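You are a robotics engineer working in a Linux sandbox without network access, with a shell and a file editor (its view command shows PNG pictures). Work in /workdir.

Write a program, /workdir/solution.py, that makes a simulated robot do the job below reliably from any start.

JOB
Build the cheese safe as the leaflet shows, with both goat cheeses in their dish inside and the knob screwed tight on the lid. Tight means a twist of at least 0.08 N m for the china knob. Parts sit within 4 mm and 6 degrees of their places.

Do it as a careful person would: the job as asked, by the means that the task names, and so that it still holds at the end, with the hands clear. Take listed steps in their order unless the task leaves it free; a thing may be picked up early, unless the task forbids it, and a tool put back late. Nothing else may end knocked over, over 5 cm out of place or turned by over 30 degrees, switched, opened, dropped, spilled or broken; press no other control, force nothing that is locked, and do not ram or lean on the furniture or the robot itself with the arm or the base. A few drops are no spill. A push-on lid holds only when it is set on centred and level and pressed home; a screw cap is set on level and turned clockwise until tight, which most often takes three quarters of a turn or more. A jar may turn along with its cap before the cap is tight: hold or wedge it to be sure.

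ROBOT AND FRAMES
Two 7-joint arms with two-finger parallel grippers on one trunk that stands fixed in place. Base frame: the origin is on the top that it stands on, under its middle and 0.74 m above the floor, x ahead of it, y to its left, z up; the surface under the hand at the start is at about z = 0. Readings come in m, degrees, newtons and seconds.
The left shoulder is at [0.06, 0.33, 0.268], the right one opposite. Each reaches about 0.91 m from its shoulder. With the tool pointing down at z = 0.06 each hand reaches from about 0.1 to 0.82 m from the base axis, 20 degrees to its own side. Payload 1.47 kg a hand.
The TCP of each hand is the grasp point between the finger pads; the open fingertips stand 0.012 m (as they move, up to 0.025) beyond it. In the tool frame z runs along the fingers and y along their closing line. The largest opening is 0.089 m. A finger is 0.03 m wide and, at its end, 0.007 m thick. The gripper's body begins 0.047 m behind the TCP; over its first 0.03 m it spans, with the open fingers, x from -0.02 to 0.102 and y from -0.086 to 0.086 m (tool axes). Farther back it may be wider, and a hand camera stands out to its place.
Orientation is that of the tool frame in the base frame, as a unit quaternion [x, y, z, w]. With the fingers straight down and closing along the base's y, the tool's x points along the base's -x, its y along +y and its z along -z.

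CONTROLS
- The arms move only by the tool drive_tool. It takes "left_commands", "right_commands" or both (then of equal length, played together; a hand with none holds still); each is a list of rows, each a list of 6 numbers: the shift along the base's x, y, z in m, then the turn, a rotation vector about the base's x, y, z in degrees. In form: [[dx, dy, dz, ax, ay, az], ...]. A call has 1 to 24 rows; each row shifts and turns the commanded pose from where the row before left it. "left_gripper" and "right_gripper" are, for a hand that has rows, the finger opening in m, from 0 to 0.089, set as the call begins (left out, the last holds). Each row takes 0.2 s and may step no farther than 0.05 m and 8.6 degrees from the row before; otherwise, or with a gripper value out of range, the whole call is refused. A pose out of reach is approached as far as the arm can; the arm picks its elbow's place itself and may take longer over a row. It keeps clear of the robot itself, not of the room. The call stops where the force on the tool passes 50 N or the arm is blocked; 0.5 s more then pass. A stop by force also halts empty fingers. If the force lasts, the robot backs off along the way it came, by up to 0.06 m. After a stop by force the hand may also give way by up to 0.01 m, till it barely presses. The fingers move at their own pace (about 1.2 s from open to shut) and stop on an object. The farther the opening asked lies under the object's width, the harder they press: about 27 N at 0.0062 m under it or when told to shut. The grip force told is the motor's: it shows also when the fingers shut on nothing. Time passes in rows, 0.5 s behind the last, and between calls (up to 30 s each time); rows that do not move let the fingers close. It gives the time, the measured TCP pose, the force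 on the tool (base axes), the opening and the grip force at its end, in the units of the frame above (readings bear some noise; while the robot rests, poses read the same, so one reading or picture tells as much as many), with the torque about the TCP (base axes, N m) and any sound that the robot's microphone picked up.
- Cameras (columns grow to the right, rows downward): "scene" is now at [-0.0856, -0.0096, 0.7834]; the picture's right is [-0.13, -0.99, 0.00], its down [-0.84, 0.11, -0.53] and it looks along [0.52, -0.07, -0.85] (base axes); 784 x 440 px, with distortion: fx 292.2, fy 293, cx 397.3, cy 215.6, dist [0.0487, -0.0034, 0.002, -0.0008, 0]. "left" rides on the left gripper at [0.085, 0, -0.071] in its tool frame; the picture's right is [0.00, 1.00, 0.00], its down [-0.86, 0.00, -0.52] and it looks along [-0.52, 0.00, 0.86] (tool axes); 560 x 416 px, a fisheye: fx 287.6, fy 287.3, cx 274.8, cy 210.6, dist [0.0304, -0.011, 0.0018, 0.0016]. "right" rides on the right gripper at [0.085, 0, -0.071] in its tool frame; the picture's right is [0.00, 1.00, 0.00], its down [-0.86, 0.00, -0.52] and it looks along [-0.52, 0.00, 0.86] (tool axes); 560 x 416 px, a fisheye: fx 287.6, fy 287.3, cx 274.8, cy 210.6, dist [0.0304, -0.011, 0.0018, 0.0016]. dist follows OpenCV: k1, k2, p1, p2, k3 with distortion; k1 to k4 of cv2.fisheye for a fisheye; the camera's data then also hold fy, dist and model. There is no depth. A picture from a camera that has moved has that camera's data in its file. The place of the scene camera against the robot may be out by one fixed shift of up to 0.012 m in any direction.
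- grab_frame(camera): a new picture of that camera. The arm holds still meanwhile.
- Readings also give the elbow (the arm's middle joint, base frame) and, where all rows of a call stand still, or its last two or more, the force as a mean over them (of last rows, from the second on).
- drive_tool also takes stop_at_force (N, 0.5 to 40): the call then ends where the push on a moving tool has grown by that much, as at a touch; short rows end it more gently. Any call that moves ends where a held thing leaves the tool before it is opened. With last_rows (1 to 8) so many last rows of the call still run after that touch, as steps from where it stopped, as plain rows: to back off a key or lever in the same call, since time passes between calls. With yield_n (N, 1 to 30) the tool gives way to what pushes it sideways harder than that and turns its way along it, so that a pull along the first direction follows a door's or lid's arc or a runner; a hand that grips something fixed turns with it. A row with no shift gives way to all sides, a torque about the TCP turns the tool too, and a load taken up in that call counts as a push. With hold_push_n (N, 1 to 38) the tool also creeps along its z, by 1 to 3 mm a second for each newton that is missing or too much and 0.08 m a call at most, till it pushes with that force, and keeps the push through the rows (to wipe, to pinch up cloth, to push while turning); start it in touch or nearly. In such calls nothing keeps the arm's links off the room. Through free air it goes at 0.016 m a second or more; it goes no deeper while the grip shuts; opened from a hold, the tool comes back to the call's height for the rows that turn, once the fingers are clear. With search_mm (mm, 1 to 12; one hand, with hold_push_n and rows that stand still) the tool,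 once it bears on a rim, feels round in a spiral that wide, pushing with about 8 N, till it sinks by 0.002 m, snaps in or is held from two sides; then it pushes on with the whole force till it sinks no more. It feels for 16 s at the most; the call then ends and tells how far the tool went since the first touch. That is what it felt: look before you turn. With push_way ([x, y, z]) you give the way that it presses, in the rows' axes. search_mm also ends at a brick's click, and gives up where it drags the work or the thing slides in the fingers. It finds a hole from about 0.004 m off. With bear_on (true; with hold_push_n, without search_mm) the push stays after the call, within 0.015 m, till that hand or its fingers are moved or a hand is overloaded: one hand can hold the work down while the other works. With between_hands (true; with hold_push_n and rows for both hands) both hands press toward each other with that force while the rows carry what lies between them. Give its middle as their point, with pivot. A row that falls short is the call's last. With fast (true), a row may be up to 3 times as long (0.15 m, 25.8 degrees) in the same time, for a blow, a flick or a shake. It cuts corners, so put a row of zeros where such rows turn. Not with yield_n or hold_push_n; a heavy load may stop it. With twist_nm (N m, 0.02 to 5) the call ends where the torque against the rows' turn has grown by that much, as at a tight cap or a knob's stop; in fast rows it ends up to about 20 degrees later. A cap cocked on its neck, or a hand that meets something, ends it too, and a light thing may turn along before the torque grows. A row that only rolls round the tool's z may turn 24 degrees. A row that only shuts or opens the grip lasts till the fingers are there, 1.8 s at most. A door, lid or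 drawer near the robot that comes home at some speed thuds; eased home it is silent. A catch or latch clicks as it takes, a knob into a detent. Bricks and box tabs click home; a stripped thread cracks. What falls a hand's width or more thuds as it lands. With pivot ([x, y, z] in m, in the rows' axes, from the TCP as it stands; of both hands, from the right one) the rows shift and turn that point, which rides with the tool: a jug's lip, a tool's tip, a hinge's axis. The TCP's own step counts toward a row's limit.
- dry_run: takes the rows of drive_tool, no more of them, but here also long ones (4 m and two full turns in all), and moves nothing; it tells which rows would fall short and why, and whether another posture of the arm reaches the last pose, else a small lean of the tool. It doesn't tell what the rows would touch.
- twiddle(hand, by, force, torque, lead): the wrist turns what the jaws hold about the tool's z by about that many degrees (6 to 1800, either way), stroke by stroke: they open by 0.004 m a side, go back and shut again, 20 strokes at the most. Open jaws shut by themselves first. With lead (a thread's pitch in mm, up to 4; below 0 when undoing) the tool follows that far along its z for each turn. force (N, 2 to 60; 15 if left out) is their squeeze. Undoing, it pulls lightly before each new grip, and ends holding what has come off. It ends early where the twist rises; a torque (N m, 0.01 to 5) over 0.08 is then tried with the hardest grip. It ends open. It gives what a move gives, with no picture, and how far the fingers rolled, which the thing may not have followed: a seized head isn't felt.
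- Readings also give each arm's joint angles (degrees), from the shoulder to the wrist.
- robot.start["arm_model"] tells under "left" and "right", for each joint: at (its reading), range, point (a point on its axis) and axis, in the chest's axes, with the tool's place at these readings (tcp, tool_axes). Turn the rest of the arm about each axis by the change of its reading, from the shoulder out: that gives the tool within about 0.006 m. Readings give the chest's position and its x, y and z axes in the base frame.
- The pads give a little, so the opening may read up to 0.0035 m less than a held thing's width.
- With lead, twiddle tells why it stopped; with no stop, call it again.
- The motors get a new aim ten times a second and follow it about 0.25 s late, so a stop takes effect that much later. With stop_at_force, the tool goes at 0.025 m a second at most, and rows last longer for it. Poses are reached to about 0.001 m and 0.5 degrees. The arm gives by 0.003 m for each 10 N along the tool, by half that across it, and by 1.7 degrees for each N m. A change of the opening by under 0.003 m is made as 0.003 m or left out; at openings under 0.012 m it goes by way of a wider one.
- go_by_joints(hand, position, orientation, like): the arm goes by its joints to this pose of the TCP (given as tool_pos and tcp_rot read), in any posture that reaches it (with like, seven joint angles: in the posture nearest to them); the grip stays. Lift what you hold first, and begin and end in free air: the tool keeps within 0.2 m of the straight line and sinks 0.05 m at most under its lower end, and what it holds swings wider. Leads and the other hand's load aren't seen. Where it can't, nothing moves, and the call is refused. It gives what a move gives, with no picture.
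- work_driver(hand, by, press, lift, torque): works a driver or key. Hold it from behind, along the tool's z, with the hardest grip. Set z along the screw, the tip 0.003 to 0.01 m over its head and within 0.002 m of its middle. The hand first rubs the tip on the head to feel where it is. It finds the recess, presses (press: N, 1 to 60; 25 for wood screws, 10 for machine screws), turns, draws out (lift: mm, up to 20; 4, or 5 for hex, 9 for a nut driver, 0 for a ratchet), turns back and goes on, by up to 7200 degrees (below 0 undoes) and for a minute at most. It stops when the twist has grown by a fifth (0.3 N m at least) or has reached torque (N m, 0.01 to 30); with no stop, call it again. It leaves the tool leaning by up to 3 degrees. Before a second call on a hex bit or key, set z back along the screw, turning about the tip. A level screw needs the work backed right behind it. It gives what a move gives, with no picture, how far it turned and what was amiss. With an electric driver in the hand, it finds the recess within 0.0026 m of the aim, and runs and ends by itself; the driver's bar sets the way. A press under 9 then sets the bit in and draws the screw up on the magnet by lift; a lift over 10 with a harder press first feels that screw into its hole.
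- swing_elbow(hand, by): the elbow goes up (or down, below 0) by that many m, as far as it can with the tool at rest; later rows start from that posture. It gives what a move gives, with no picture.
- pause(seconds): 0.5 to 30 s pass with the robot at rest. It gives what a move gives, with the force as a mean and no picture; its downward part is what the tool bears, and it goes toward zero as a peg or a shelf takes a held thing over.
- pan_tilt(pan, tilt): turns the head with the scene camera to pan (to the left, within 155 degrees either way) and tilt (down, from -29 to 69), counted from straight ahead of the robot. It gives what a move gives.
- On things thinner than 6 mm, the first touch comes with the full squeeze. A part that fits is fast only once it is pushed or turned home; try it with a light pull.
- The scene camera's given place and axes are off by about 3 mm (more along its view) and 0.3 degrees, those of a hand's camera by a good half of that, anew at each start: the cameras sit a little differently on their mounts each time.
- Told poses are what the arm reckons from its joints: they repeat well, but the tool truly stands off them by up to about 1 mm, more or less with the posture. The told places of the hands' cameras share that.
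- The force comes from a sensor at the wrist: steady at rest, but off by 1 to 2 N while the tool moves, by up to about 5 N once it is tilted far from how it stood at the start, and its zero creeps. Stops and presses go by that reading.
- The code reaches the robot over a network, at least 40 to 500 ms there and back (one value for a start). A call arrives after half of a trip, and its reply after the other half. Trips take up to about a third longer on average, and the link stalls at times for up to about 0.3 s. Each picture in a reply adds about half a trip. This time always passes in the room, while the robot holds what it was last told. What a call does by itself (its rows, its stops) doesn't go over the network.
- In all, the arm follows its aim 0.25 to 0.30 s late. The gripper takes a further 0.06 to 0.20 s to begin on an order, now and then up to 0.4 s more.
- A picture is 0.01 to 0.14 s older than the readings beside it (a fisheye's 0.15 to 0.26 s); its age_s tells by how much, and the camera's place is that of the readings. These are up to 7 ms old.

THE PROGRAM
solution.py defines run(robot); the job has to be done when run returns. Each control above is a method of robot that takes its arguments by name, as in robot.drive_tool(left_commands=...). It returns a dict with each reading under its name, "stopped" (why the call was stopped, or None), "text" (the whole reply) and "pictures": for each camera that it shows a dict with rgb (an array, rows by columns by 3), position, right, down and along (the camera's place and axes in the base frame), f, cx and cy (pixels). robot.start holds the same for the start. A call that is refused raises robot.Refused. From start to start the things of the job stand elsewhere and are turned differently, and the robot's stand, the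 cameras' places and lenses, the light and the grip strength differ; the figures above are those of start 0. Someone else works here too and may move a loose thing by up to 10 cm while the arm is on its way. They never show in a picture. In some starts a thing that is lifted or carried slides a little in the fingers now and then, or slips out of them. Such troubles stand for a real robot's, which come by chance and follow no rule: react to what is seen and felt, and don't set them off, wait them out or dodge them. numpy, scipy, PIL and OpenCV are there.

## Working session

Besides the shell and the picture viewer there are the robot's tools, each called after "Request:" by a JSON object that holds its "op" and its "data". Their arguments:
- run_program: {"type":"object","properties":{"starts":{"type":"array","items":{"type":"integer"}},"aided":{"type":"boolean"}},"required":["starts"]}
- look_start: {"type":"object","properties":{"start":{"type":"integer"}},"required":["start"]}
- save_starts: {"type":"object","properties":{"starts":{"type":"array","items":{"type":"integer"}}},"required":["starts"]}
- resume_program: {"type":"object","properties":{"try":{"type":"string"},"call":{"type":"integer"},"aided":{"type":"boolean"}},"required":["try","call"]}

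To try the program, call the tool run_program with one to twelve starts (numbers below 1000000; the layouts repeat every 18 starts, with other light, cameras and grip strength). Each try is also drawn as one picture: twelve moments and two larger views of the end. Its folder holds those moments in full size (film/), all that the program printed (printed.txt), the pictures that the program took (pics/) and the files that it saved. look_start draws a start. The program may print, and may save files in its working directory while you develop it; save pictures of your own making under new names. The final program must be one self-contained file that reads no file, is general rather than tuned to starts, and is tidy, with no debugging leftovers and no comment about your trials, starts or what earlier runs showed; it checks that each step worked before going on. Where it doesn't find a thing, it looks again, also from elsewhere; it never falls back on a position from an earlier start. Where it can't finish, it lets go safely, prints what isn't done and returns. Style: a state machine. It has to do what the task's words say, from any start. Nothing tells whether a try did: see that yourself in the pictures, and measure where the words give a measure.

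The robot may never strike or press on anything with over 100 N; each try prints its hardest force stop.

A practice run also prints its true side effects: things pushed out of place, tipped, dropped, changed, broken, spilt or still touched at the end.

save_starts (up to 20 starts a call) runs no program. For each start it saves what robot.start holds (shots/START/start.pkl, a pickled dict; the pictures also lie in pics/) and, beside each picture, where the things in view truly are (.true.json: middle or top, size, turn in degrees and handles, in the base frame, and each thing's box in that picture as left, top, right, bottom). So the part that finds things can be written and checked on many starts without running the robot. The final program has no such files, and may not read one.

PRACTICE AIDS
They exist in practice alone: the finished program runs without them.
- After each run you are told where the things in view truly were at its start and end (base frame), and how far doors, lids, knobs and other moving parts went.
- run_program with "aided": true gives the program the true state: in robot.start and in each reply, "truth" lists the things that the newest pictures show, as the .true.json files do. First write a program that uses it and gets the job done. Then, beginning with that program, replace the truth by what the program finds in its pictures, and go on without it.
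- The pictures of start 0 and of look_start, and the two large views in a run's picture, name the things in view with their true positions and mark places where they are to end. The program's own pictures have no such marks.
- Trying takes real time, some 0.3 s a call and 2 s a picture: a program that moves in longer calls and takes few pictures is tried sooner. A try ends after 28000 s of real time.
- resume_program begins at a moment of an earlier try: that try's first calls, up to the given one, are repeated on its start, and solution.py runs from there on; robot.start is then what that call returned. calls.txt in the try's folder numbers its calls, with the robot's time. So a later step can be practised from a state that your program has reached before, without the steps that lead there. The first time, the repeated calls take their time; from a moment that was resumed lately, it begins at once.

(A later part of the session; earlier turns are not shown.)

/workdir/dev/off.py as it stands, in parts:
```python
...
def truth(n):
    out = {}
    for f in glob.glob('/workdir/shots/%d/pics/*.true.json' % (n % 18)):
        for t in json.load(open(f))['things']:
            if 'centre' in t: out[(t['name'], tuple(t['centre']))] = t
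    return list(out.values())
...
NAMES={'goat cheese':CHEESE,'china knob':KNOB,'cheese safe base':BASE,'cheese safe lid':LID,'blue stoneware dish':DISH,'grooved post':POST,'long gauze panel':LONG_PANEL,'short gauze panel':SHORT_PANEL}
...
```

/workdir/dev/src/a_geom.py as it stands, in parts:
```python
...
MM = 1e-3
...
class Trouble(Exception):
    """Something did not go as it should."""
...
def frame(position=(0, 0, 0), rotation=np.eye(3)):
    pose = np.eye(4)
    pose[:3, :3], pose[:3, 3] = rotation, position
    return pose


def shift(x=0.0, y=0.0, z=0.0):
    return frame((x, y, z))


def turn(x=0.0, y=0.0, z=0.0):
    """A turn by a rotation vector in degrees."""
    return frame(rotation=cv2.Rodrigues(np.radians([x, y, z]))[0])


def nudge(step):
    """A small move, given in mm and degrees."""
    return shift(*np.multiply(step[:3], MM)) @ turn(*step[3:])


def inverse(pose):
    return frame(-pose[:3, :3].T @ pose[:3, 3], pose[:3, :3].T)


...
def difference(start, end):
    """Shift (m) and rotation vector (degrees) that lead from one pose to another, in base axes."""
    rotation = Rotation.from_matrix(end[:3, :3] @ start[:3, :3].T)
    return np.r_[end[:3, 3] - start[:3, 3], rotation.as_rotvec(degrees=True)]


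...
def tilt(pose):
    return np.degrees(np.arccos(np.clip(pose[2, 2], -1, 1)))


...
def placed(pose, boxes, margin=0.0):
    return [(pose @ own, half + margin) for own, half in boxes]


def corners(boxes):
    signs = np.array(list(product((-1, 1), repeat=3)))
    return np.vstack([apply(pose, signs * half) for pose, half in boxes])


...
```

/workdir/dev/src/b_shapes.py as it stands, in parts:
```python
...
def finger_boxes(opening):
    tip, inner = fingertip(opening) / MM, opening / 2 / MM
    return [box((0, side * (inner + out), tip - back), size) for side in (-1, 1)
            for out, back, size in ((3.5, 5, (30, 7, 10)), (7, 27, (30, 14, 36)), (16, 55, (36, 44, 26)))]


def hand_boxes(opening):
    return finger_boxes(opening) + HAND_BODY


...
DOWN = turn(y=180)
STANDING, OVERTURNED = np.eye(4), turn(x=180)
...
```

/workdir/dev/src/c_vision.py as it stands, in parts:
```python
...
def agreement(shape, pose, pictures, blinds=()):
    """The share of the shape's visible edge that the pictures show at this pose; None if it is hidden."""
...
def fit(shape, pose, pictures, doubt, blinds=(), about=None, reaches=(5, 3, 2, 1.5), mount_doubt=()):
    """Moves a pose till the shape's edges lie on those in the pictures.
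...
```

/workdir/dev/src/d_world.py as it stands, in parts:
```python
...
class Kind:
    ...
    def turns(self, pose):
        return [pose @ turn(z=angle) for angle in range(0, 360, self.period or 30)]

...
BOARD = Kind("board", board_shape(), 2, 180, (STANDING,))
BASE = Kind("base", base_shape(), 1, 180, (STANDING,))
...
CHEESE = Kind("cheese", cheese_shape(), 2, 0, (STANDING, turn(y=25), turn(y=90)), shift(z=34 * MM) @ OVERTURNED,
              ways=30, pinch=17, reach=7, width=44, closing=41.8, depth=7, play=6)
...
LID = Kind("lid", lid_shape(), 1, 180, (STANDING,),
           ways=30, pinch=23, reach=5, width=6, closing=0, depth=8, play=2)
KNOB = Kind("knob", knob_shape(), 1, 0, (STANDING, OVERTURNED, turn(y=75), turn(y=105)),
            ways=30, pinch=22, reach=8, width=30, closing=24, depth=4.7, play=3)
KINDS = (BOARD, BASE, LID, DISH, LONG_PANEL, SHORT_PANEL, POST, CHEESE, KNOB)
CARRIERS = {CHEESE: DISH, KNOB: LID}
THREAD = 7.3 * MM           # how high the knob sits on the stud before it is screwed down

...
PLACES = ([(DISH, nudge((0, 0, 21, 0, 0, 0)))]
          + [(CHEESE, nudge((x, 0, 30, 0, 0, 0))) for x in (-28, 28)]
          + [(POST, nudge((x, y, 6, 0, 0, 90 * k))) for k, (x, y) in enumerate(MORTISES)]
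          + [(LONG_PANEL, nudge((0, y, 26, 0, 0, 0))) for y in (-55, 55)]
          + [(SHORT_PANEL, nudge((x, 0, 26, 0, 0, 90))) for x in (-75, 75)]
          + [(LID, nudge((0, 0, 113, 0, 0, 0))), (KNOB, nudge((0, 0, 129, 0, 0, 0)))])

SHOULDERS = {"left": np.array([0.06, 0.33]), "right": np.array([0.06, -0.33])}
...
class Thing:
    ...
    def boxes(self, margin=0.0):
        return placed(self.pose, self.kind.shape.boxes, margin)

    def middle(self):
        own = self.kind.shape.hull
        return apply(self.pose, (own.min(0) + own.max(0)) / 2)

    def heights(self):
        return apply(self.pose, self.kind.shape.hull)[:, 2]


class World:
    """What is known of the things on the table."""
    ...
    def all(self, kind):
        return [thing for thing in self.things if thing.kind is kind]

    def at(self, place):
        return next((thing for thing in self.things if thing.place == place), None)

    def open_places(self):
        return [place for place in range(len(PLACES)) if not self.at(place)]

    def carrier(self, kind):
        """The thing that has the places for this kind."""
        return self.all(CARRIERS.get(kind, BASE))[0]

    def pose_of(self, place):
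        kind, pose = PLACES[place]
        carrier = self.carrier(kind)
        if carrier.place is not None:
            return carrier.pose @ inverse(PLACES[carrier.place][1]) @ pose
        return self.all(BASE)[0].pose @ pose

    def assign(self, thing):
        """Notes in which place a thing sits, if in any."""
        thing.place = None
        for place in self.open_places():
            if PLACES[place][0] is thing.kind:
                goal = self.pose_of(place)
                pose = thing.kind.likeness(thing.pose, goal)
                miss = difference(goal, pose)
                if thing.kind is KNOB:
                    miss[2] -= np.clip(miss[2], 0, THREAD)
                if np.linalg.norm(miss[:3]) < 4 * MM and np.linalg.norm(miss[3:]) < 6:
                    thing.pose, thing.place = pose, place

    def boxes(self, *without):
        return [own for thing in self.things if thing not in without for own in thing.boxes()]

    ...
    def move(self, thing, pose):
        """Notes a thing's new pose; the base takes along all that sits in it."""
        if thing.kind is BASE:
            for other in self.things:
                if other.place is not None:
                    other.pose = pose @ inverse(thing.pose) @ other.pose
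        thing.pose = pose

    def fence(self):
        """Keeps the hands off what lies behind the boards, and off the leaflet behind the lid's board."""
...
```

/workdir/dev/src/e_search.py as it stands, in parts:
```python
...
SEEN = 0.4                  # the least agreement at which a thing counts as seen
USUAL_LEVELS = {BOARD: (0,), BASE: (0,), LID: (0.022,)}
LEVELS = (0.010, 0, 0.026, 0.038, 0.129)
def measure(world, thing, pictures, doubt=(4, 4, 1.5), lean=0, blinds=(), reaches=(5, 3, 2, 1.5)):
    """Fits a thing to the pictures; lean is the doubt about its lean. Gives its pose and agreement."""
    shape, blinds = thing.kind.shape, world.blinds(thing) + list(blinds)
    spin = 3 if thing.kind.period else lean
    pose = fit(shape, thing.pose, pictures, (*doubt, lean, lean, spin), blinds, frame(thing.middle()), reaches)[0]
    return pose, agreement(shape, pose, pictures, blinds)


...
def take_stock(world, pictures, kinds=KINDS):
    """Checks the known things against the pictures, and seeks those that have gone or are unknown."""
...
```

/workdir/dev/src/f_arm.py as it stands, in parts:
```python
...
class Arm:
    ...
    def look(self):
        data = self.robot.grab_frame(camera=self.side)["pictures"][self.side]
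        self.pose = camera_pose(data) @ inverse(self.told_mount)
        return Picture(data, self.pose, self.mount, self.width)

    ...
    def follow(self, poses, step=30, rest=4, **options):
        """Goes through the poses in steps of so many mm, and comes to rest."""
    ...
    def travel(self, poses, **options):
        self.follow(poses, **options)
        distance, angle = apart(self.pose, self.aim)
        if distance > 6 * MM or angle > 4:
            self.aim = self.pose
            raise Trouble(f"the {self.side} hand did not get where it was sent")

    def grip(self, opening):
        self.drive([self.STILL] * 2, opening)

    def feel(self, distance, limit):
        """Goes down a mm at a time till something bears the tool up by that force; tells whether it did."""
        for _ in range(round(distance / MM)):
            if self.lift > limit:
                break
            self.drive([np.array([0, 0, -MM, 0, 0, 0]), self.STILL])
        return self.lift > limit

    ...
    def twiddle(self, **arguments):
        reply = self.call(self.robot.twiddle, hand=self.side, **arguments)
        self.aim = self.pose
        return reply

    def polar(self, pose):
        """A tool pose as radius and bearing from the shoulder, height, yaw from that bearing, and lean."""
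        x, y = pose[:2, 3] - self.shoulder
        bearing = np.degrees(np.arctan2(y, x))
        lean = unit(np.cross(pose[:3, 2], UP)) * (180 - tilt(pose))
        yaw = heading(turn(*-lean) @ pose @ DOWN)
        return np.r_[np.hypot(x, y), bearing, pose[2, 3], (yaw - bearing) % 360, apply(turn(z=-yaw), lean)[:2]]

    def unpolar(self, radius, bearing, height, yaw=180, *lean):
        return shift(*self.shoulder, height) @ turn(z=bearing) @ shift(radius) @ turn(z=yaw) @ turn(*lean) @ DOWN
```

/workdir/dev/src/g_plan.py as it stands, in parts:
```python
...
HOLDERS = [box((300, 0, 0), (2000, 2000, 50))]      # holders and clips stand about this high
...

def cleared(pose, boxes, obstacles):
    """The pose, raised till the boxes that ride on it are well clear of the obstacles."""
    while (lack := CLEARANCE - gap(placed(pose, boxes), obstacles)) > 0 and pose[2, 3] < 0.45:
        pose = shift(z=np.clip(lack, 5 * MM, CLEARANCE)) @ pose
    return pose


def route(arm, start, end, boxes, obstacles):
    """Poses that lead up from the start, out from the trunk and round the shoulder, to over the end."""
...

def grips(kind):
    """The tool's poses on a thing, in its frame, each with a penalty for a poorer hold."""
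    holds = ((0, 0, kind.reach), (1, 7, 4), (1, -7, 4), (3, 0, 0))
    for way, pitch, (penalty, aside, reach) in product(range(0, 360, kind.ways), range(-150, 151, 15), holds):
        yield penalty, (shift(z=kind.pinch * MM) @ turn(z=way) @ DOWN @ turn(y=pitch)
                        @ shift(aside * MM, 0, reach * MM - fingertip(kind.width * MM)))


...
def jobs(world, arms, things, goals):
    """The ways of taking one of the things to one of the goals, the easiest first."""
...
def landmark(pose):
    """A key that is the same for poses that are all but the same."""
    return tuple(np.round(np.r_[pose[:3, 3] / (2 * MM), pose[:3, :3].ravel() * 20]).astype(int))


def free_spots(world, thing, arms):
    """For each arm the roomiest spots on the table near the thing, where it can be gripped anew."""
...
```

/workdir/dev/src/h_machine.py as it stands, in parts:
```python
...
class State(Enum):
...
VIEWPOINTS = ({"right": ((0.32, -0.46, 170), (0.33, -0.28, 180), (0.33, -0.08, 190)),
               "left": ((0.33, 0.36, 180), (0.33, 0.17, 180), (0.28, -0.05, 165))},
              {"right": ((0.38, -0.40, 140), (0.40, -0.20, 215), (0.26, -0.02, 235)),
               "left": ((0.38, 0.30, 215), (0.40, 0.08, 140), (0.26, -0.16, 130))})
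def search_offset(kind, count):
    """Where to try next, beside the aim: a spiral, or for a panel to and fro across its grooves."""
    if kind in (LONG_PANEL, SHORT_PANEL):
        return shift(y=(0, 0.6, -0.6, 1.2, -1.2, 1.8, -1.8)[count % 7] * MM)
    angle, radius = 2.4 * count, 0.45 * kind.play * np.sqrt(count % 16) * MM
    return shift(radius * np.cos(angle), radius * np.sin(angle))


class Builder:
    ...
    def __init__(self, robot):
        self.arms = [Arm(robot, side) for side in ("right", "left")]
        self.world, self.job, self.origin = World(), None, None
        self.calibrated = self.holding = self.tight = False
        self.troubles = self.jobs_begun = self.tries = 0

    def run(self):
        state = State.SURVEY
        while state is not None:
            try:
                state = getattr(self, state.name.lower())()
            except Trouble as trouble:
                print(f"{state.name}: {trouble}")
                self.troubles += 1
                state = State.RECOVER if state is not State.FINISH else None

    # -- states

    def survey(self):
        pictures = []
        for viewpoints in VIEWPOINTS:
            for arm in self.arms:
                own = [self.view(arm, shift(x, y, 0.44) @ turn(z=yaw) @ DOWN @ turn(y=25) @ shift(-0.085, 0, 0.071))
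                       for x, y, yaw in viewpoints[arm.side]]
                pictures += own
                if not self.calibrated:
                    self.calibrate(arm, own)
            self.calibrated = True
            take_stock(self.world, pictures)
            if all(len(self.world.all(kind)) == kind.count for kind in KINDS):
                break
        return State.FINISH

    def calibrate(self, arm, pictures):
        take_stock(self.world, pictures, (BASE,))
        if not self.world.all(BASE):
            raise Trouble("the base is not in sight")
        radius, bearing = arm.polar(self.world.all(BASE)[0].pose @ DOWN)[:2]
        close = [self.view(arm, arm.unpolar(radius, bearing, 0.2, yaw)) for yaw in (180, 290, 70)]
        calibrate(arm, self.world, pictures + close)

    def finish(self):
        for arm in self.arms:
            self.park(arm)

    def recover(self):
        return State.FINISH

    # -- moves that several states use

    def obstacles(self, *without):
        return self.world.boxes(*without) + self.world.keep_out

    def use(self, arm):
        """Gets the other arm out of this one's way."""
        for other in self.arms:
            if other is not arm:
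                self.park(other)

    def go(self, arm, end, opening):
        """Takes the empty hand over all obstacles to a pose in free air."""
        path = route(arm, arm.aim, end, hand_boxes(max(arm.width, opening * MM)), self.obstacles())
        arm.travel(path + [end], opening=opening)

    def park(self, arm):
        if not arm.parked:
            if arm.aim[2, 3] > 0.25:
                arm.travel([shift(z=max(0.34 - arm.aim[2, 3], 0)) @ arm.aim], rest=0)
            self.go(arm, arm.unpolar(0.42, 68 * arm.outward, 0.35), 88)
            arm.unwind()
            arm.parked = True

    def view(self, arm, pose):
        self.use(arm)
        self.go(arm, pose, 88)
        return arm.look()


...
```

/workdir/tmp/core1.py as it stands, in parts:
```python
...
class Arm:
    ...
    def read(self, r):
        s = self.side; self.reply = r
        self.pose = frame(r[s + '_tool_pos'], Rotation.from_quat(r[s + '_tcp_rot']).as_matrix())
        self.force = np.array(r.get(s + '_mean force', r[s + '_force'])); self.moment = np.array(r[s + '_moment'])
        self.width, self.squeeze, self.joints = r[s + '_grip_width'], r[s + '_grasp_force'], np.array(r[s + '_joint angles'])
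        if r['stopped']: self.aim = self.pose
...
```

View /workdir/tmp/a.png

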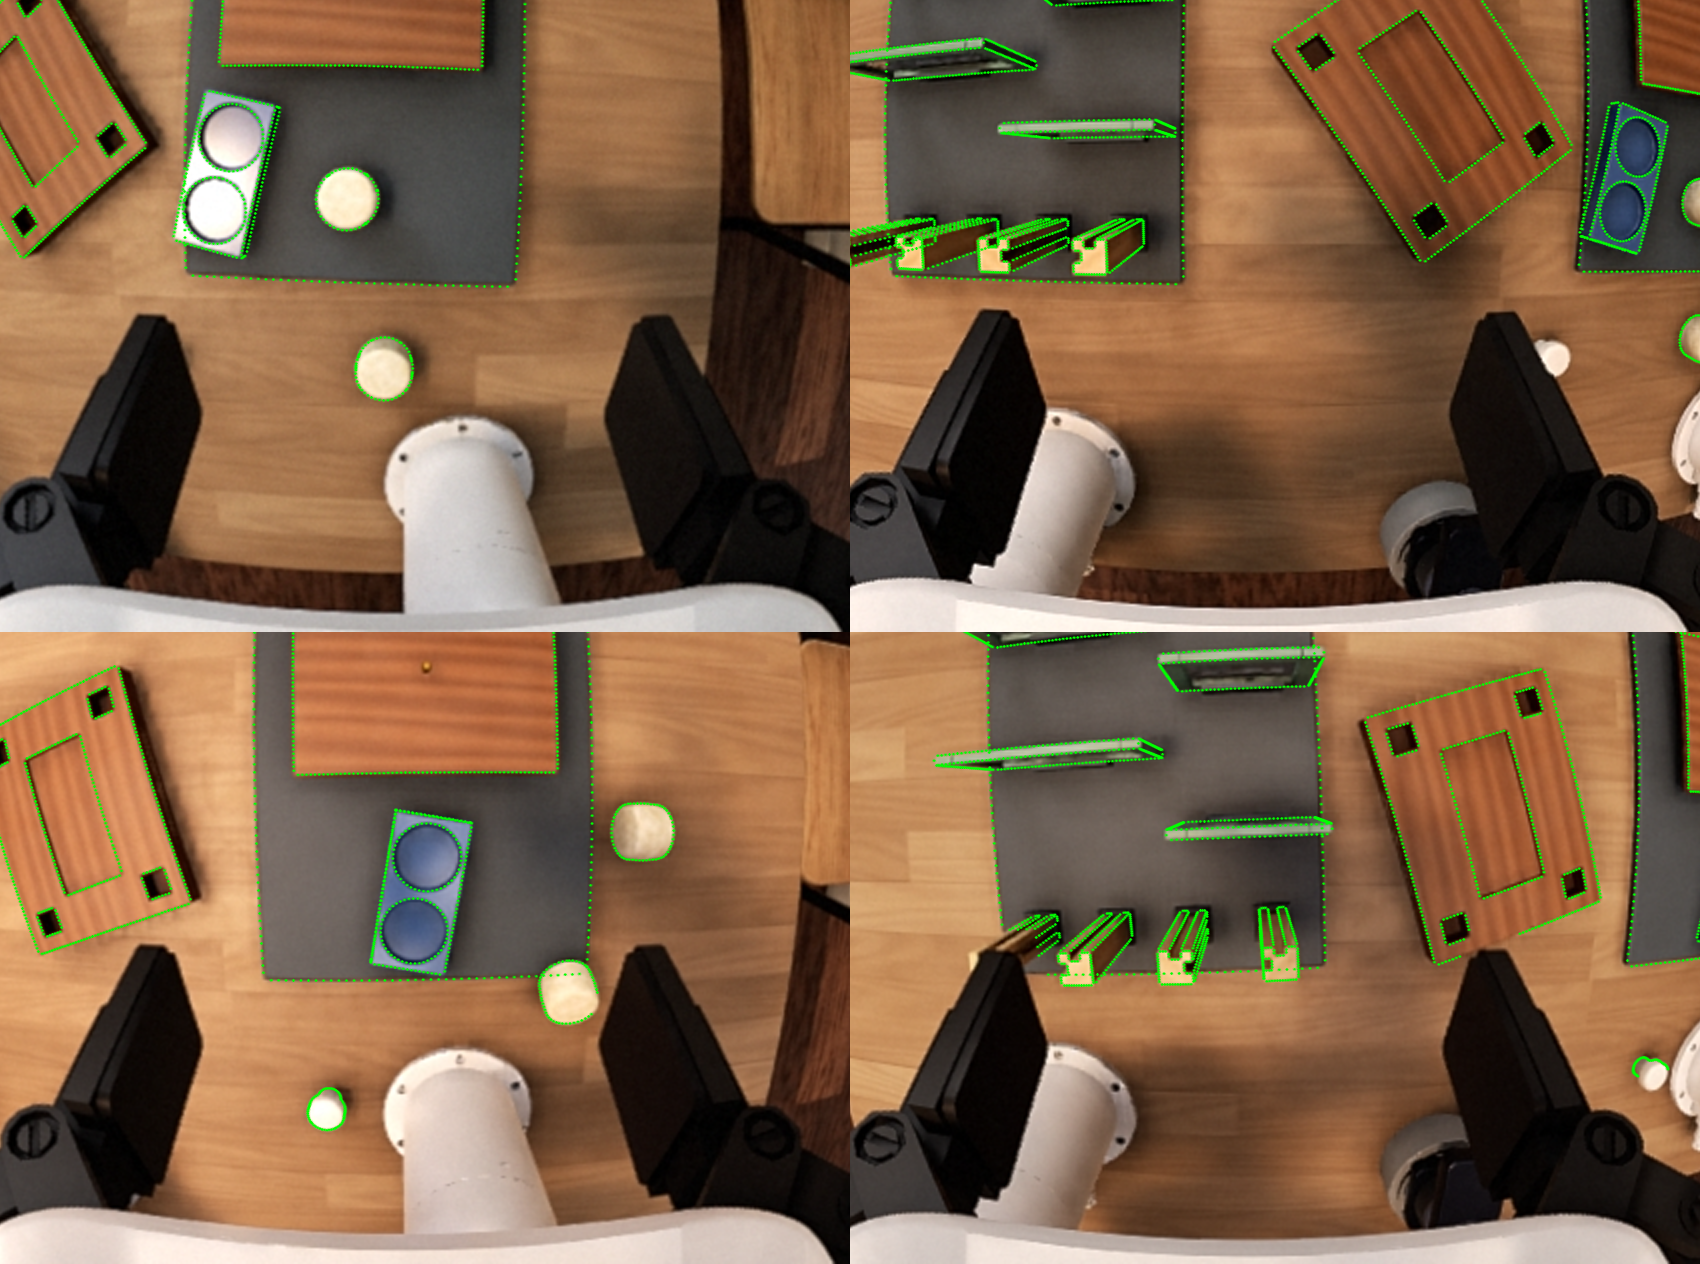

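```bash
cd /workdir && python - <<'E'
p='/workdir/dev/src/h_machine.py'; s=open(p).read()
a=s.index('    # -- states'); b=s.index('    # -- moves that several')
s=s[:a]+'''    # -- states

    def survey(self):
        world, pictures = self.world, []
        for viewpoints in VIEWPOINTS:
            for arm in self.arms:
                own = [self.view(arm, shift(x, y, 0.44) @ turn(z=yaw) @ DOWN @ turn(y=25) @ shift(-0.085, 0, 0.071))
                       for x, y, yaw in viewpoints[arm.side]]
                pictures += own
                if arm.mount is arm.told_mount:
                    self.calibrate(arm, own)
            take_stock(world, pictures)
            if not world.missing():
                break
        if any(kind in world.missing() for kind in (BOARD, BASE, LID)):
            raise Trouble("the base, the lid or a board is not in sight")
        if not world.keep_out:
            world.fence()
        for kind, _ in PLACES:
            for thing in world.all(kind):
                world.assign(thing)
        return State.CHOOSE

    def choose(self):
        world, places = self.world, self.world.open_places()
        self.jobs_begun += 1
        if self.jobs_begun > self.MOST_JOBS or (self.tight and not places):
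            return State.FINISH
        if not places:
            knob = world.all(KNOB)[0]
            self.job = self.plan([knob], [(knob.place, pose) for pose in KNOB.turns(knob.pose)])
        else:
            kind = PLACES[places[0]][0]
            things = [thing for thing in world.all(kind) if thing.place is None]
            if not things:
                raise Trouble(f"a {kind.name} is not in sight")
            goals = [(place, pose) for place in places if PLACES[place][0] is kind
                     for pose in kind.turns(world.pose_of(place))]
            self.job = self.plan(things, goals) or self.plan_regrip(things)
        if self.job is None:
            raise Trouble("neither hand can get at the next part")
        self.origin, self.tries = self.job.thing.pose, 0
        return State.APPROACH

    def approach(self):
        job, arm, thing = self.job, self.job.arm, self.job.thing
        fingers = finger_boxes(thing.kind.width * MM)

        def over(room):
            tool = thing.pose @ job.grip
            return shift(z=thing.heights().max() + room - corners(placed(tool, fingers))[:, 2].min()) @ tool

        self.go(arm, over(50 * MM), thing.kind.opening)
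        self.see(thing, arm.look())
        for target in (lambda: over(6 * MM), lambda: thing.pose @ job.grip):
            if arm.follow([target()], step=4, guard=5):
                raise Trouble(f"the hand touched something on its way to the {thing.kind.name}")
            self.see(thing, arm.look())
        arm.follow([thing.pose @ job.grip], rest=2)
        return State.GRASP

    def grasp(self):
        job, arm, kind = self.job, self.job.arm, self.job.thing.kind
        for extra in (0, 0.6, 1.2):
            arm.grip(kind.closing - extra)
            if kind is not CHEESE or arm.squeeze > 2.5:
                break
            arm.grip(kind.opening)
        if not self.holds():
            raise Trouble(f"the fingers did not shut on the {kind.name}")
        if job.thing.place is not None:
            return State.SCREW
        self.holding, self.origin = True, job.thing.pose
        arm.travel([cleared(arm.aim, job.boxes(), self.obstacles(job.thing) + HOLDERS)], step=10)
        self.see_load(arm.look())
        return State.CARRY

    def carry(self):
        job, arm = self.job, self.job.arm
        end = self.tool_at(job.thing.kind.depth + 25)
        arm.travel(route(arm, arm.aim, end, job.boxes(), self.obstacles(job.thing)), step=25)
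        self.see_load(arm.look())
        return State.ALIGN

    def align(self):
        job, arm = self.job, self.job.arm
        if arm.follow([self.tool_at(job.depth() + 20)], step=4, guard=4):
            raise Trouble(f"the {job.thing.kind.name} touched something on its way")
        picture = arm.look()
        self.see_load(picture)
        self.see_goal(picture)
        return State.INSERT

    def insert(self):
        job, arm, kind = self.job, self.job.arm, self.job.thing.kind
        depth, slant = job.depth(), 2.5 * (job.depth() > 50)
        dip = np.radians(slant) * np.abs(kind.shape.hull[:, 0]).max() / MM
        height, free = depth + dip + 2.5, arm.lift
        for _ in range(7 if slant else 4):
            offset = search_offset(kind, self.tries)
            self.tries += 1
            arm.follow([self.tool_at(height, offset, slant)], step=3, rest=2)
            if depth < 12:
                arm.feel(self.height() + 4, free + 1.3)
            elif not arm.feel(self.height() - (depth - dip - 3), free + 1.1):
                arm.follow([self.tool_at(2.5, offset)], step=3, rest=2, guard=5)
                arm.feel(min(self.height() + 4, 12), free + 3)
            if job.place is None or self.height() < 2.5:
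                return State.SCREW if kind is KNOB and job.place is not None else State.RELEASE
            height = self.height() + 2
            arm.follow([shift(z=2 * MM) @ arm.pose], rest=0)
        arm.follow([shift(z=(depth + 20 - self.height()) * MM) @ arm.aim], step=10)
        if self.tries >= self.MOST_TRIES:
            raise Trouble(f"the {kind.name} does not go into its place")
        return State.ALIGN

    def screw(self):
        arm, self.holding = self.job.arm, False
        for _ in range(6):
            reply = arm.twiddle(by=720, force=15, torque=0.12, lead=1)
            print(reply["text"])
            self.tight = "twist" in reply["text"]
            if self.tight:
                break
            arm.follow([shift(z=-1.5 * MM) @ arm.aim], rest=0)
        return State.RELEASE

    def release(self):
        job, arm, thing = self.job, self.job.arm, self.job.thing
        arm.grip(thing.kind.opening)
        self.holding = False
        thing.pose = self.world.pose_of(job.place) if thing.kind is KNOB and job.place else job.goal
        arm.travel([shift(z=20 * MM) @ cleared(arm.aim, hand_boxes(arm.width), self.obstacles())], step=10)
        picture = arm.look()
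        self.see_goal(picture)
        self.see(thing, picture)
        self.world.assign(thing)
        if thing.place != job.place:
            raise Trouble(f"the {thing.kind.name} does not sit in its place")
        print(f"The {thing.kind.name} is {'set down' if job.place is None else 'in place'}.")
        return State.CHOOSE

    def recover(self):
        job = self.job
        if self.holding and self.holds():
            if job.goal is not self.origin:
                job.goal, job.place, self.tries = self.origin, None, 0
                return State.CARRY
            job.arm.follow([shift(z=-0.2) @ job.arm.aim], step=3, guard=4)
        self.holding = False
        if job and not job.arm.parked:
            job.arm.grip(max(job.thing.kind.opening, job.arm.width / MM))
            job.arm.follow([cleared(job.arm.aim, hand_boxes(job.arm.width), self.obstacles())], step=10)
        return State.SURVEY if self.troubles < self.MOST_TROUBLES else State.FINISH

    def finish(self):
        for arm in self.arms:
            self.park(arm)
        undone = [PLACES[place][0].name + " not in place" for place in self.world.open_places()]
        undone += [] if self.tight else ["knob not screwed tight"]
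        print("Not done: " + ", ".join(undone) if undone else "The cheese safe is built.")

    # -- choosing

    def plan(self, things, goals):
        """The easiest job that an arm can do, tried out without moving."""
        arms = list(self.arms)
        while arms:
            first = next(jobs(self.world, arms, things, goals), None)
            if first is None:
                return None
            arm, beyond = first[1].arm, set()
            arms.remove(arm)
            self.use(arm)
            for pose, job in jobs(self.world, [arm], things, goals):
                pick, put = pose @ job.grip, job.goal @ job.grip
                if len(beyond) > 15:
                    break
                if beyond & {landmark(pick), landmark(put)}:
                    continue
                there = route(arm, arm.aim, pick, hand_boxes(job.thing.kind.opening * MM), self.obstacles())
                back = route(arm, pick, put, job.boxes(), self.obstacles(job.thing))
                if not arm.reaches(thinned(there) + [pick]):
                    beyond.add(landmark(pick))
                elif not arm.reaches(thinned(there) + [pick] + thinned(back) + [put]):
                    beyond.add(landmark(put))
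                else:
                    job.thing.pose = pose
                    return job
        return None

    def plan_regrip(self, things):
        """A job that sets a thing down where it can be gripped better: standing if possible, else lying."""
        for thing, rest in product(things, (STANDING, turn(y=90))):
            rest = shift(z=-Thing(thing.kind, rest).heights().min()) @ rest
            goals = [(None, shift(x, y) @ turn(z=yaw) @ rest @ turn(z=roll))
                     for x, y in free_spots(self.world, thing, self.arms) for yaw in range(0, 360, 30)
                     for roll in (range(0, 360, thing.kind.ways) if tilt(rest) > 1 else (0,))]
            job = self.plan([thing], goals)
            if job:
                return job
        return None

    # -- looking

    def calibrate(self, arm, pictures):
        take_stock(self.world, pictures, (BASE,))
        if self.world.all(BASE):
            radius, bearing = arm.polar(self.world.all(BASE)[0].pose @ DOWN)[:2]
            close = [self.view(arm, arm.unpolar(radius, bearing, 0.2, yaw)) for yaw in (180, 290, 70)]
            calibrate(arm, self.world, pictures + close)

    def see(self, thing, picture):
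        """Measures a thing close up."""
        pose, score = measure(self.world, thing, [picture], (3, 3, 0.5), reaches=(8, 5, 3, 2, 1.5))
        if score is not None and score < SEEN_CLOSE:
            raise Trouble(f"the {thing.kind.name} is not where it was")
        self.world.move(thing, pose)

    def see_goal(self, picture):
        """Measures the thing that has the goal, and moves the goal along with it."""
        job = self.job
        if job.place is not None:
            carrier = self.world.carrier(job.thing.kind)
            before = carrier.pose
            self.see(carrier, picture)
            job.goal = carrier.pose @ inverse(before) @ job.goal

    def see_load(self, picture):
        """Measures how the part sits in the fingers; it may have slid down in them."""
        job, shape = self.job, self.job.thing.kind.shape
        if not self.holds():
            raise Trouble(f"the {job.thing.kind.name} is no longer in the fingers")
        doubt = (2, 0.5, 2, 0.3, 0.3, 3) if job.thing.kind is LID else (2, 0.5, 2, 0.2, 2, 0.2)
        best = SEEN_CLOSE, picture.tool @ inverse(job.grip)
        for slide in (0, -3, 3, 6, 9, 12, 16, 20, 24, 28):
            guess = shift(z=-slide * MM) @ picture.tool @ inverse(job.grip)
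            pose = fit(shape, guess, [picture], doubt, about=picture.tool, reaches=(6, 4, 2.5, 1.5))[0]
            score = (agreement(shape, pose, [picture]) or 0) - 0.03 * bool(slide)
            best = max(best, (score, pose), key=lambda entry: entry[0])
        job.thing.pose, job.grip = best[1], inverse(best[1]) @ picture.tool

    def holds(self):
        arm = self.job.arm
        return arm.squeeze > 1.5 and -4 < arm.width / MM - self.job.thing.kind.width < 2

    def tool_at(self, height, offset=np.eye(4), slant=0):
        """The tool's pose with the load so many mm over its goal; a slant lowers the end that the camera sees."""
        job = self.job
        return shift(z=height * MM) @ job.goal @ offset @ turn(*-slant * job.grip[:3, 1]) @ job.grip

    def height(self):
        """How many mm the load is over its goal."""
        job = self.job
        return ((job.arm.pose @ inverse(job.grip))[2, 3] - job.goal[2, 3]) / MM

'''+s[b:]
s=s.replace("        self.calibrated = self.holding = self.tight = False","        self.holding = self.tight = False")
s=s.replace("                state = State.RECOVER if state is not State.FINISH else None","                if state is State.FINISH or self.troubles > 2 * self.MOST_TROUBLES:\n                    return\n                state = State.RECOVER")
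open(p,'w').write(s)

p='/workdir/dev/src/g_plan.py'; s=open(p).read()
s=s.replace('''

def cleared(''','''
    def depth(self):
        return 0 if self.place is None else self.thing.kind.depth


def cleared(''')
s=s.replace('''def grips(kind):''','''def thinned(path):
    return [path[k] for k in np.unique(np.linspace(0, len(path) - 1, 10).round().astype(int))]


def grips(kind):''')
open(p,'w').write(s)

p='/workdir/dev/src/d_world.py'; s=open(p).read()
s=s.replace('''    def at(self, place):''','''    def missing(self):
        return [kind for kind in KINDS if len(self.all(kind)) < kind.count]

    def at(self, place):''')
s=s.replace('''        kind, pose = PLACES[place]
        carrier = self.carrier(kind)
        if carrier.place is not None:
            return carrier.pose @ inverse(PLACES[carrier.place][1]) @ pose
        return self.all(BASE)[0].pose @ pose
''','''        kind, pose = PLACES[place]
        carrier = self.carrier(kind)
        if carrier is not None and carrier.place is not None:
            return carrier.pose @ inverse(PLACES[carrier.place][1]) @ pose
        return self.all(BASE)[0].pose @ pose
''')
s=s.replace("        return self.all(CARRIERS.get(kind, BASE))[0]\n","        return next(iter(self.all(CARRIERS.get(kind, BASE))), None)\n")
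s=s.replace("miss[2] -= np.clip(miss[2], 0, THREAD)","miss[2] -= np.clip(miss[2], -THREAD, 0)")
s=s.replace("THREAD = 7.3 * MM           # how high the knob sits on the stud before it is screwed down","THREAD = 7.3 * MM           # the knob's place is where it sits on the stud; screwing takes it this far down")
s=s.replace("(KNOB, nudge((0, 0, 129, 0, 0, 0)))","(KNOB, shift(z=129 * MM + THREAD))")
open(p,'w').write(s)
p='/workdir/dev/src/h_machine.py'; s=open(p).read()
s=s.replace("thing.pose = self.world.pose_of(job.place) if thing.kind is KNOB and job.place else job.goal","thing.pose = shift(z=-THREAD * (thing.kind is KNOB and self.tight)) @ job.goal")
open(p,'w').write(s)
p='/workdir/dev/src/f_arm.py'; s=open(p).read()
s=s.replace('''"""Goes down a mm at a time till something bears the tool up by that force; tells whether it did."""
        for _ in range(round(distance / MM)):''','''"""Goes down so many mm, one at a time, till the tool is borne up by that force; tells whether it is."""
        for _ in range(round(distance)):''')
open(p,'w').write(s)
p='/workdir/dev/src/e_search.py'; s=open(p).read()
s=s.replace("USUAL_LEVELS =","SEEN_CLOSE = 0.25           # the same in a single picture close up\nUSUAL_LEVELS =")
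open(p,'w').write(s)
E
cat > tmp/dbg.py <<'E'

# ---- development logging
import functools
np.set_printoptions(suppress=True, linewidth=200, precision=1)
_T = [0]
def _wrap(cls, name, after):
    f = getattr(cls, name)
    @functools.wraps(f)
    def g(self, *a, **k):
        r = f(self, *a, **k); after(self, r, *a, **k); return r
    setattr(cls, name, g)
def _mm(d): return np.r_[d[:3] * 1000, d[3:]]
def _call(self, r, *a, **k):
    _T[0] = r['time']; self.force = np.array(r[self.side + '_force'])
    snd = [l for l in r['text'].split('\n') if 'sound' in l or 'hear' in l]
    if r['stopped'] or snd: print('   !', r['time'], r['stopped'], snd)
_wrap(Arm, 'call', _call)
_N = [0]
def _look(self, r): _N[0] += 1
_wrap(Arm, 'look', _look)
_measure = measure
def _see(self, thing, picture, _f=Builder.see):
    before = thing.pose; pose, score = _measure(self.world, thing, [picture], (3, 3, 0.5), reaches=(8, 5, 3, 2, 1.5))
    print('   see %s #%d %.2f' % (thing.kind.name, _N[0], -1 if score is None else score), _mm(difference(before, pose))[[0, 1, 2, 5]])
    return _f(self, thing, picture)
Builder.see = _see
def _load(self, picture, _f=Builder.see_load):
    g = self.job.grip; _f(self, picture); j = self.job
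    print('   load #%d %.2f' % (_N[0], agreement(j.thing.kind.shape, j.thing.pose, [picture]) or -1), _mm(difference(inverse(g), inverse(j.grip))), 'w %.1f F %.1f' % (j.arm.width * 1000, j.arm.squeeze))
Builder.see_load = _load
def _feel(self, r, *a):
    b = _B[0]; j = b.job; d = _mm(difference(np.eye(4), inverse(j.goal) @ self.pose @ inverse(j.grip)))
    print('   feel try %d' % b.tries, 'touch' if r else 'free', d, 'F', self.force, 't', _T[0])
_wrap(Arm, 'feel', _feel)
def _choose(self, r):
    j = self.job
    if r is State.APPROACH:
        print('JOB t=%.0f' % _T[0], j.arm.side, j.thing.kind.name, j.thing.pose[:3, 3] * 1000, '-> place', j.place, 'pick', j.arm.polar(j.thing.pose @ j.grip) * [1000, 1, 1000, 1, 1, 1], 'put', j.arm.polar(j.goal @ j.grip) * [1000, 1, 1000, 1, 1, 1])
_wrap(Builder, 'choose', _choose)
def _survey(self, r):
    print('SURVEY t=%.0f' % _T[0], '; '.join('%s %d %s t%d p%s' % (t.kind.name[:5], 100 * getattr(t, 'score', 0), (t.middle() * 1000).round().astype(int), tilt(t.pose), t.place) for t in self.world.things), [k.name for k in self.world.missing()])
_wrap(Builder, 'survey', _survey)
def _reaches(self, r, poses):
    if not r:
        rows = [difference(s, e).tolist() for s, e in zip([self.aim, *poses], poses)]
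        try: t = self.robot.dry_run(**{self.side + '_commands': rows})['text']
        except self.robot.Refused as e: t = 'refused %s' % e
        print('   unreachable', len(poses), self.polar(poses[-1]) * [1000, 1, 1000, 1, 1, 1], t[:170])
_wrap(Arm, 'reaches', _reaches)
_B = [None]
def run(robot):
    _B[0] = Builder(robot); _B[0].run()
E
dev/build.sh tmp/dbg.py
cat > tmp/t.py <<'E'
exec(open('dev/off.py').read())
# offline planning over the true layouts
def world_of(n):
    w=World()
    for t in truth(n):
        k=NAMES.get(t['name']) or (BOARD if 'board' in t['name'] else None)
        if k is None: continue
        R=turn(z=t['yaw']+(90 if k is BOARD else 0))
        if t['tilt']: R=turn(z={1:176,5:-91,8:-88,13:179,10:0}.get(n%18, -90 if t['tilt']>90 else 177))@turn(y=t['tilt'])
        c=np.array(t['centre']); 
        if k is BOARD: c[2]=.005
        if any(np.linalg.norm(o.middle()-c)<.01 for o in w.all(k)): continue
        w.things.append(Thing(k,frame(c-Thing(k,R).middle())@R))
    if len(w.all(BOARD))<2:
        L=w.all(LID)[0].pose
        if not any(b.pose[1,3]<0 for b in w.all(BOARD)): w.things.append(Thing(BOARD,shift(L[0,3]-.078,L[1,3])))
    w.fence(); return w
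class OffArm(Arm):
    def __init__(s,side): s.side=side; s.shoulder=SHOULDERS[side]; s.outward=np.sign(s.shoulder[1]); s.aim=s.unpolar(.42,68*s.outward,.35); s.parked=True
    def reaches(s,p): return True
for n in list(range(18))[int(sys.argv[1])::2]:
    b=Builder.__new__(Builder); b.arms=[OffArm('right'),OffArm('left')]; b.world=world_of(n); b.tight=False; b.jobs_begun=0; out=[]; t0=time.time()
    while b.world.open_places():
        try: b.choose()
        except Trouble as e: out.append('FAIL %s'%e); break
        j=b.job; a=j.arm.polar(j.thing.pose@j.grip); c=j.arm.polar(j.goal@j.grip)
        la,lc=np.hypot(*a[4:]),np.hypot(*c[4:])
        out.append(j.thing.kind.name[0].upper()+j.arm.side[0]+('(%d,%d,y%d)'%(la,lc,a[3]) if la+lc>1 else '')+('*' if j.place is None else ''))
        j.thing.pose=j.goal; b.world.assign(j.thing)
        if len(out)>18: break
    print(n,' '.join(out),'%.0fs'%(time.time()-t0),flush=True)
E
export OMP_NUM_THREADS=1 OPENBLAS_NUM_THREADS=1; (python tmp/t.py 0 > tmp/o0.txt 2>&1 &  python tmp/t.py 1 > tmp/o1.txt 2>&1; wait); cat tmp/o0.txt tmp/o1.txt; cp tmp/t.py dev/offplan.py
```

```text
1335 solution.py
0 Dr Cr Cr Pl Pr Pl Pr Lr Lr Sr Sr Lr Kl 7s
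2 Dr Cr Cl Pl Pl Pr Pl Ll Ll Sl Sl Lr Kl 7s
4 Dl Cr Cr(29,29,y181) Pl Pr Pr Pl(14,14,y198) Lr Lr Sl Sl Lr Kl 6s
6 Dr Cr Cr(14,14,y165) Pl Pl Pr Pr Ll Ll Sr Sl Lr Kl 6s
8 Dr Cl Cr(25,0,y167) Pl Pl Pr Pl Ll Ll Sl Sl Lr Kl 6s
10 Dr Cr Cr Pl Pl Pr Pr Ll Ll Sr Sr Lr Kr(29,59,y200)* Kr* Kl(59,29,y130)* Kr 20s
12 Dr Cr(23,44,y190) Cr(47,29,y116) Pl Pr Pr Pr Ll Ll Sl Sl Lr Kl(14,14,y321)* Kl 8s
14 Dr Cr Cl Pr Pr Pr Pl(14,14,y248) Ll Ll Sl Sl Lr Kl 7s
16 Dr Cr Cr Pl Pl Pr Pr Ll Ll Sl Sr Lr Kl 7s
1 Dl Cr Cr(25,29,y149) Pl Pr Pr Pr Ll Ll Sl Sl Lr Kl 6s
3 Dr Cr Cl Pl Pl Pl Pl Ll Ll Sl Sl Lr Kr 7s
5 Dr Cr Cr(25,0,y192) Pl Pl Pr Pl Ll Ll Sl Sl Lr Kl 7s
7 Dl Cr Cr(14,14,y183) Pl Pr Pr Pr Ll Ll Sl Sr Lr Kl(14,14,y290)* Kl 9s
9 Dl Cr Cr(14,14,y169) Pr Pr Pr Pl(14,14,y198) Ll Lr Sl Sl Lr Kl* Kl 9s
11 Dr Cr Cl Pl Pl Pl Pl Ll Ll Sl Sl Lr Kl 7s
13 Dr Cr Cl(10,14,y106) Pl Pl Pl Pl Ll Ll Sl Sl Lr Kl 6s
15 Dr Cr Cr Pl Pr Pr Pr Ll Ll Sl Sl Lr Kl(14,14,y321)* Kr 10s
17 FAIL neither hand can get at the next part 1s
```

Request:
{"op": "run_program", "data": {"starts": [11,16]}}

```text
start 11: the program ran to its end; ended at 1998 s after 1060 calls; force stops 0; side effects: none; picture: runs/018_start11/film.png
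truly, at the start (base frame, m): cheese safe base middle [0.398, 0.007, 0.013], turned 175.0 degrees; grooved post middle [0.275, 0.39, 0.068], turned -90.0 degrees; grooved post middle [0.275, 0.33, 0.068], turned 0.0 degrees; grooved post middle [0.275, 0.27, 0.068], turned -90.0 degrees; grooved post middle [0.275, 0.21, 0.068], turned 0.0 degrees; long gauze panel middle [0.505, 0.355, 0.057], turned -90.0 degrees; long gauze panel middle [0.405, 0.355, 0.057], turned -90.0 degrees; short gauze panel middle [0.455, 0.225, 0.057], turned -90.0 degrees; short gauze panel middle [0.35, 0.225, 0.057], turned -90.0 degrees; blue stoneware dish middle [0.285, -0.134, 0.018], turned 177.0 degrees; goat cheese middle [0.358, -0.313, 0.027], turned 179.0 degrees; goat cheese middle [0.239, -0.345, 0.027], turned 39.0 degrees; cheese safe lid middle [0.468, -0.26, 0.036], turned -90.0 degrees; china knob middle [0.177, -0.212, 0.016], turned -6.0 degrees; lid board middle [0.39, -0.26, 0.011], turned -90.0 degrees; cheese safe leaflet middle [0.673, -0.363, 0.133], turned -93.0 degrees
truly, at the end (base frame, m): cheese safe base middle [0.398, 0.007, 0.013], turned 175.0 degrees; grooved post middle [0.468, -0.054, 0.064], turned 86.0 degrees; grooved post middle [0.319, -0.042, 0.064], turned -5.0 degrees; grooved post middle [0.477, 0.056, 0.064], turned 176.0 degrees; grooved post middle [0.328, 0.068, 0.064], turned -95.0 degrees; long gauze panel middle [0.394, -0.048, 0.073], turned 176.0 degrees; long gauze panel middle [0.403, 0.061, 0.073], turned 175.0 degrees; short gauze panel middle [0.535, 0.142, 0.01], turned -101.0 degrees; short gauze panel middle [0.323, 0.012, 0.073], turned -95.0 degrees; blue stoneware dish middle [0.398, 0.007, 0.029], turned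 176.0 degrees; goat cheese middle [0.369, 0.01, 0.047], turned -125.0 degrees; goat cheese middle [0.426, 0.005, 0.047], turned 95.0 degrees; cheese safe lid middle [0.468, -0.26, 0.036], turned -90.0 degrees; china knob middle [0.177, -0.212, 0.016], turned -6.0 degrees
] t0 p1; chees 83 [369  10  48] t0 p2; knob 81 [ 176 -211   18] t0 pNone; short 63 [535 142  10] t92 pNone []
CHOOSE: neither hand can get at the next part
SURVEY t=1779 base 63 [397   7  14] t0 pNone; board 59 [387 301   3] t0 pNone; board 50 [ 388 -260    5] t0 pNone; lid 74 [ 468 -259   36] t0 pNone; dish 73 [397   8  30] t0 p0; long  66 [401  62  75] t0 p7; long  51 [392 -48  75] t0 p8; short 57 [322  11  76] t0 p10; post 61 [476  56  65] t0 p3; post 59 [327  68  65] t0 p4; post 59 [319 -42  65] t0 p5; post 57 [467 -54  65] t0 p6; chees 86 [426   6  48] t0 p1; chees 83 [369  10  48] t0 p2; knob 81 [ 176 -211   18] t0 pNone; short 63 [535 142  10] t92 pNone []
CHOOSE: neither hand can get at the next part
SURVEY t=1846 base 63 [397   7  14] t0 pNone; board 59 [387 301   3] t0 pNone; board 50 [ 389 -260    4] t0 pNone; lid 74 [ 468 -259   37] t0 pNone; dish 73 [397   8  31] t0 p0; long  66 [401  62  75] t0 p7; long  51 [393 -48  75] t0 p8; short 57 [322  11  76] t0 p10; post 61 [476  56  65] t0 p3; post 59 [327  68  65] t0 p4; post 59 [319 -42  65] t0 p5; post 57 [467 -54  65] t0 p6; chees 86 [426   6  48] t0 p1; chees 83 [369  10  48] t0 p2; knob 81 [ 176 -211   18] t0 pNone; short 63 [535 142  10] t92 pNone []
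CHOOSE: neither hand can get at the next part
SURVEY t=1913 base 63 [397   7  14] t0 pNone; board 59 [387 300   4] t0 pNone; board 50 [ 389 -260    5] t0 pNone; lid 74 [ 468 -259   37] t0 pNone; dish 73 [398   8  31] t0 p0; long  66 [402  62  75] t0 p7; long  51 [393 -48  75] t0 p8; short 57 [322  11  76] t0 p10; post 61 [476  56  65] t0 p3; post 59 [327  68  65] t0 p4; post 59 [319 -42  65] t0 p5; post 57 [467 -54  65] t0 p6; chees 86 [426   6  48] t0 p1; chees 83 [369  10  48] t0 p2; knob 81 [ 176 -211   18] t0 pNone; short 63 [535 142  10] t92 pNone []
CHOOSE: neither hand can get at the next part
SURVEY t=1980 base 63 [397   7  14] t0 pNone; board 59 [387 301   3] t0 pNone; board 50 [ 389 -260    4] t0 pNone; lid 74 [ 468 -259   37] t0 pNone; dish 73 [398   8  31] t0 p0; long  66 [401  62  75] t0 p7; long  51 [393 -48  75] t0 p8; short 57 [322  11  75] t0 p10; post 61 [476  56  65] t0 p3; post 59 [327  68  65] t0 p4; post 59 [318 -42  65] t0 p5; post 57 [467 -54  65] t0 p6; chees 86 [426   6  48] t0 p1; chees 83 [369  10  48] t0 p2; knob 81 [ 176 -211   18] t0 pNone; short 63 [535 142  10] t92 pNone []
CHOOSE: neither hand can get at the next part
Not done: short panel not in place, lid not in place, knob not in place, knob not screwed tight

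start 16: the program ran to its end; ended at 794 s after 382 calls; force stops 0; side effects: none; picture: runs/018_start16/film.png
truly, at the start (base frame, m): cheese safe base middle [0.318, -0.066, 0.013], turned -91.0 degrees; grooved post middle [0.228, 0.291, 0.068], turned -89.0 degrees; grooved post middle [0.23, 0.231, 0.068], turned 1.0 degrees; grooved post middle [0.231, 0.171, 0.068], turned -89.0 degrees; grooved post middle [0.232, 0.111, 0.068], turned 1.0 degrees; long gauze panel middle [0.459, 0.261, 0.057], turned -89.0 degrees; long gauze panel middle [0.359, 0.259, 0.057], turned -89.0 degrees; short gauze panel middle [0.412, 0.13, 0.057], turned -89.0 degrees; short gauze panel middle [0.307, 0.128, 0.057], turned -89.0 degrees; blue stoneware dish middle [0.294, -0.292, 0.018], turned -90.0 degrees; goat cheese middle [0.297, -0.406, 0.027], turned -90.0 degrees; goat cheese middle [0.2, -0.467, 0.027], turned 85.0 degrees; cheese safe lid middle [0.43, -0.355, 0.036], turned -90.0 degrees; china knob middle [0.121, -0.218, 0.016], turned -101.0 degrees; panel board middle [0.345, 0.204, 0.015], turned -89.0 degrees; lid board middle [0.352, -0.354, 0.011], turned -90.0 degrees
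truly, at the end (base frame, m): cheese safe base middle [0.318, -0.066, 0.013], turned -91.0 degrees; grooved post middle [0.228, 0.291, 0.068], turned -89.0 degrees; grooved post middle [0.23, 0.231, 0.068], turned 1.0 degrees; grooved post middle [0.231, 0.171, 0.068], turned -89.0 degrees; grooved post middle [0.232, 0.111, 0.068], turned 1.0 degrees; long gauze panel middle [0.459, 0.261, 0.057], turned -89.0 degrees; long gauze panel middle [0.359, 0.259, 0.057], turned -89.0 degrees; short gauze panel middle [0.412, 0.13, 0.057], turned -89.0 degrees; short gauze panel middle [0.307, 0.128, 0.057], turned -89.0 degrees; blue stoneware dish middle [0.318, -0.066, 0.029], turned -91.0 degrees; goat cheese middle [0.318, -0.092, 0.047], turned -33.0 degrees; goat cheese middle [0.2, -0.467, 0.027], turned 85.0 degrees; cheese safe lid middle [0.43, -0.355, 0.036], turned -90.0 degrees; china knob middle [0.121, -0.218, 0.016], turned -101.0 degrees
hort 55 [307 128  57] t0 pNone; post 60 [232 112  68] t0 pNone; post 60 [228 291  68] t0 pNone; post 60 [231 172  69] t0 pNone; post 57 [229 231  68] t0 pNone; chees 82 [ 201 -466   29] t0 pNone; chees 80 [318 -91  48] t0 p1; knob 77 [ 122 -216   17] t0 pNone; dish 77 [318 -65  30] t0 p0 []
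JOB t=582 right cheese [ 201.  -466.    11.6] -> place 2 pick [195.9 -44.   45.  194.    0.    0. ] put [390.9  48.6  64.  190.2   0.    0. ]
   see cheese #64 0.82 [-0.2 -0.5 -0.5 -0. ]
   see cheese #65 0.75 [-0.4  0.4 -0.2 -0. ]
   see cheese #66 0.81 [-0.3  0.1 -0.2  0. ]
GRASP: the fingers did not shut on the cheese
SURVEY: the right hand did not get where it was sent
SURVEY t=654 base 65 [318 -66  14] t0 pNone; board 67 [345 204   4] t0 pNone; board 57 [ 352 -353    5] t0 pNone; lid 77 [ 431 -353   36] t0 pNone; long  62 [359 260  57] t0 pNone; long  59 [459 261  58] t0 pNone; short 66 [412 131  57] t0 pNone; short 55 [307 127  56] t0 pNone; post 60 [232 112  68] t0 pNone; post 60 [228 291  68] t0 pNone; post 60 [231 172  68] t0 pNone; post 57 [229 232  68] t0 pNone; chees 82 [ 201 -466   28] t0 pNone; chees 80 [318 -91  48] t0 p1; knob 77 [ 122 -216   17] t0 pNone; dish 77 [318 -65  30] t0 p0 []
JOB t=671 right cheese [ 201.  -466.    11.5] -> place 2 pick [195.9 -44.   44.9 194.    0.    0. ] put [390.9  48.6  64.  190.3   0.    0. ]
   see cheese #73 0.78 [-0.5 -0.6 -0.4 -0. ]
   see cheese #74 0.77 [-0.3  0.4 -0.3  0. ]
   see cheese #75 0.79 [ 0.2  0.1 -0.3  0. ]
GRASP: the fingers did not shut on the cheese
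SURVEY: the right hand did not get where it was sent
SURVEY t=744 base 65 [318 -66  14] t0 pNone; board 67 [345 204   4] t0 pNone; board 57 [ 352 -353    4] t0 pNone; lid 77 [ 431 -353   36] t0 pNone; long  62 [359 259  57] t0 pNone; long  59 [459 262  57] t0 pNone; short 66 [412 131  57] t0 pNone; short 55 [307 128  57] t0 pNone; post 60 [232 112  68] t0 pNone; post 60 [228 291  68] t0 pNone; post 60 [231 172  69] t0 pNone; post 57 [230 232  68] t0 pNone; chees 82 [ 201 -466   29] t0 pNone; chees 80 [318 -91  48] t0 p1; knob 77 [ 121 -217   17] t0 pNone; dish 77 [318 -65  29] t0 p0 []
JOB t=761 right cheese [ 201.1 -465.8   11.5] -> place 2 pick [195.8 -43.9  45.  193.9   0.    0. ] put [390.9  48.6  63.7 190.4   0.    0. ]
   see cheese #82 0.81 [-0.4 -0.6 -0.4 -0. ]
   see cheese #83 0.76 [-0.4  0.2 -0.3  0. ]
   see cheese #84 0.78 [-0.3  0.2 -0.1  0. ]
GRASP: the fingers did not shut on the cheese
FINISH: the right hand did not get where it was sent
```

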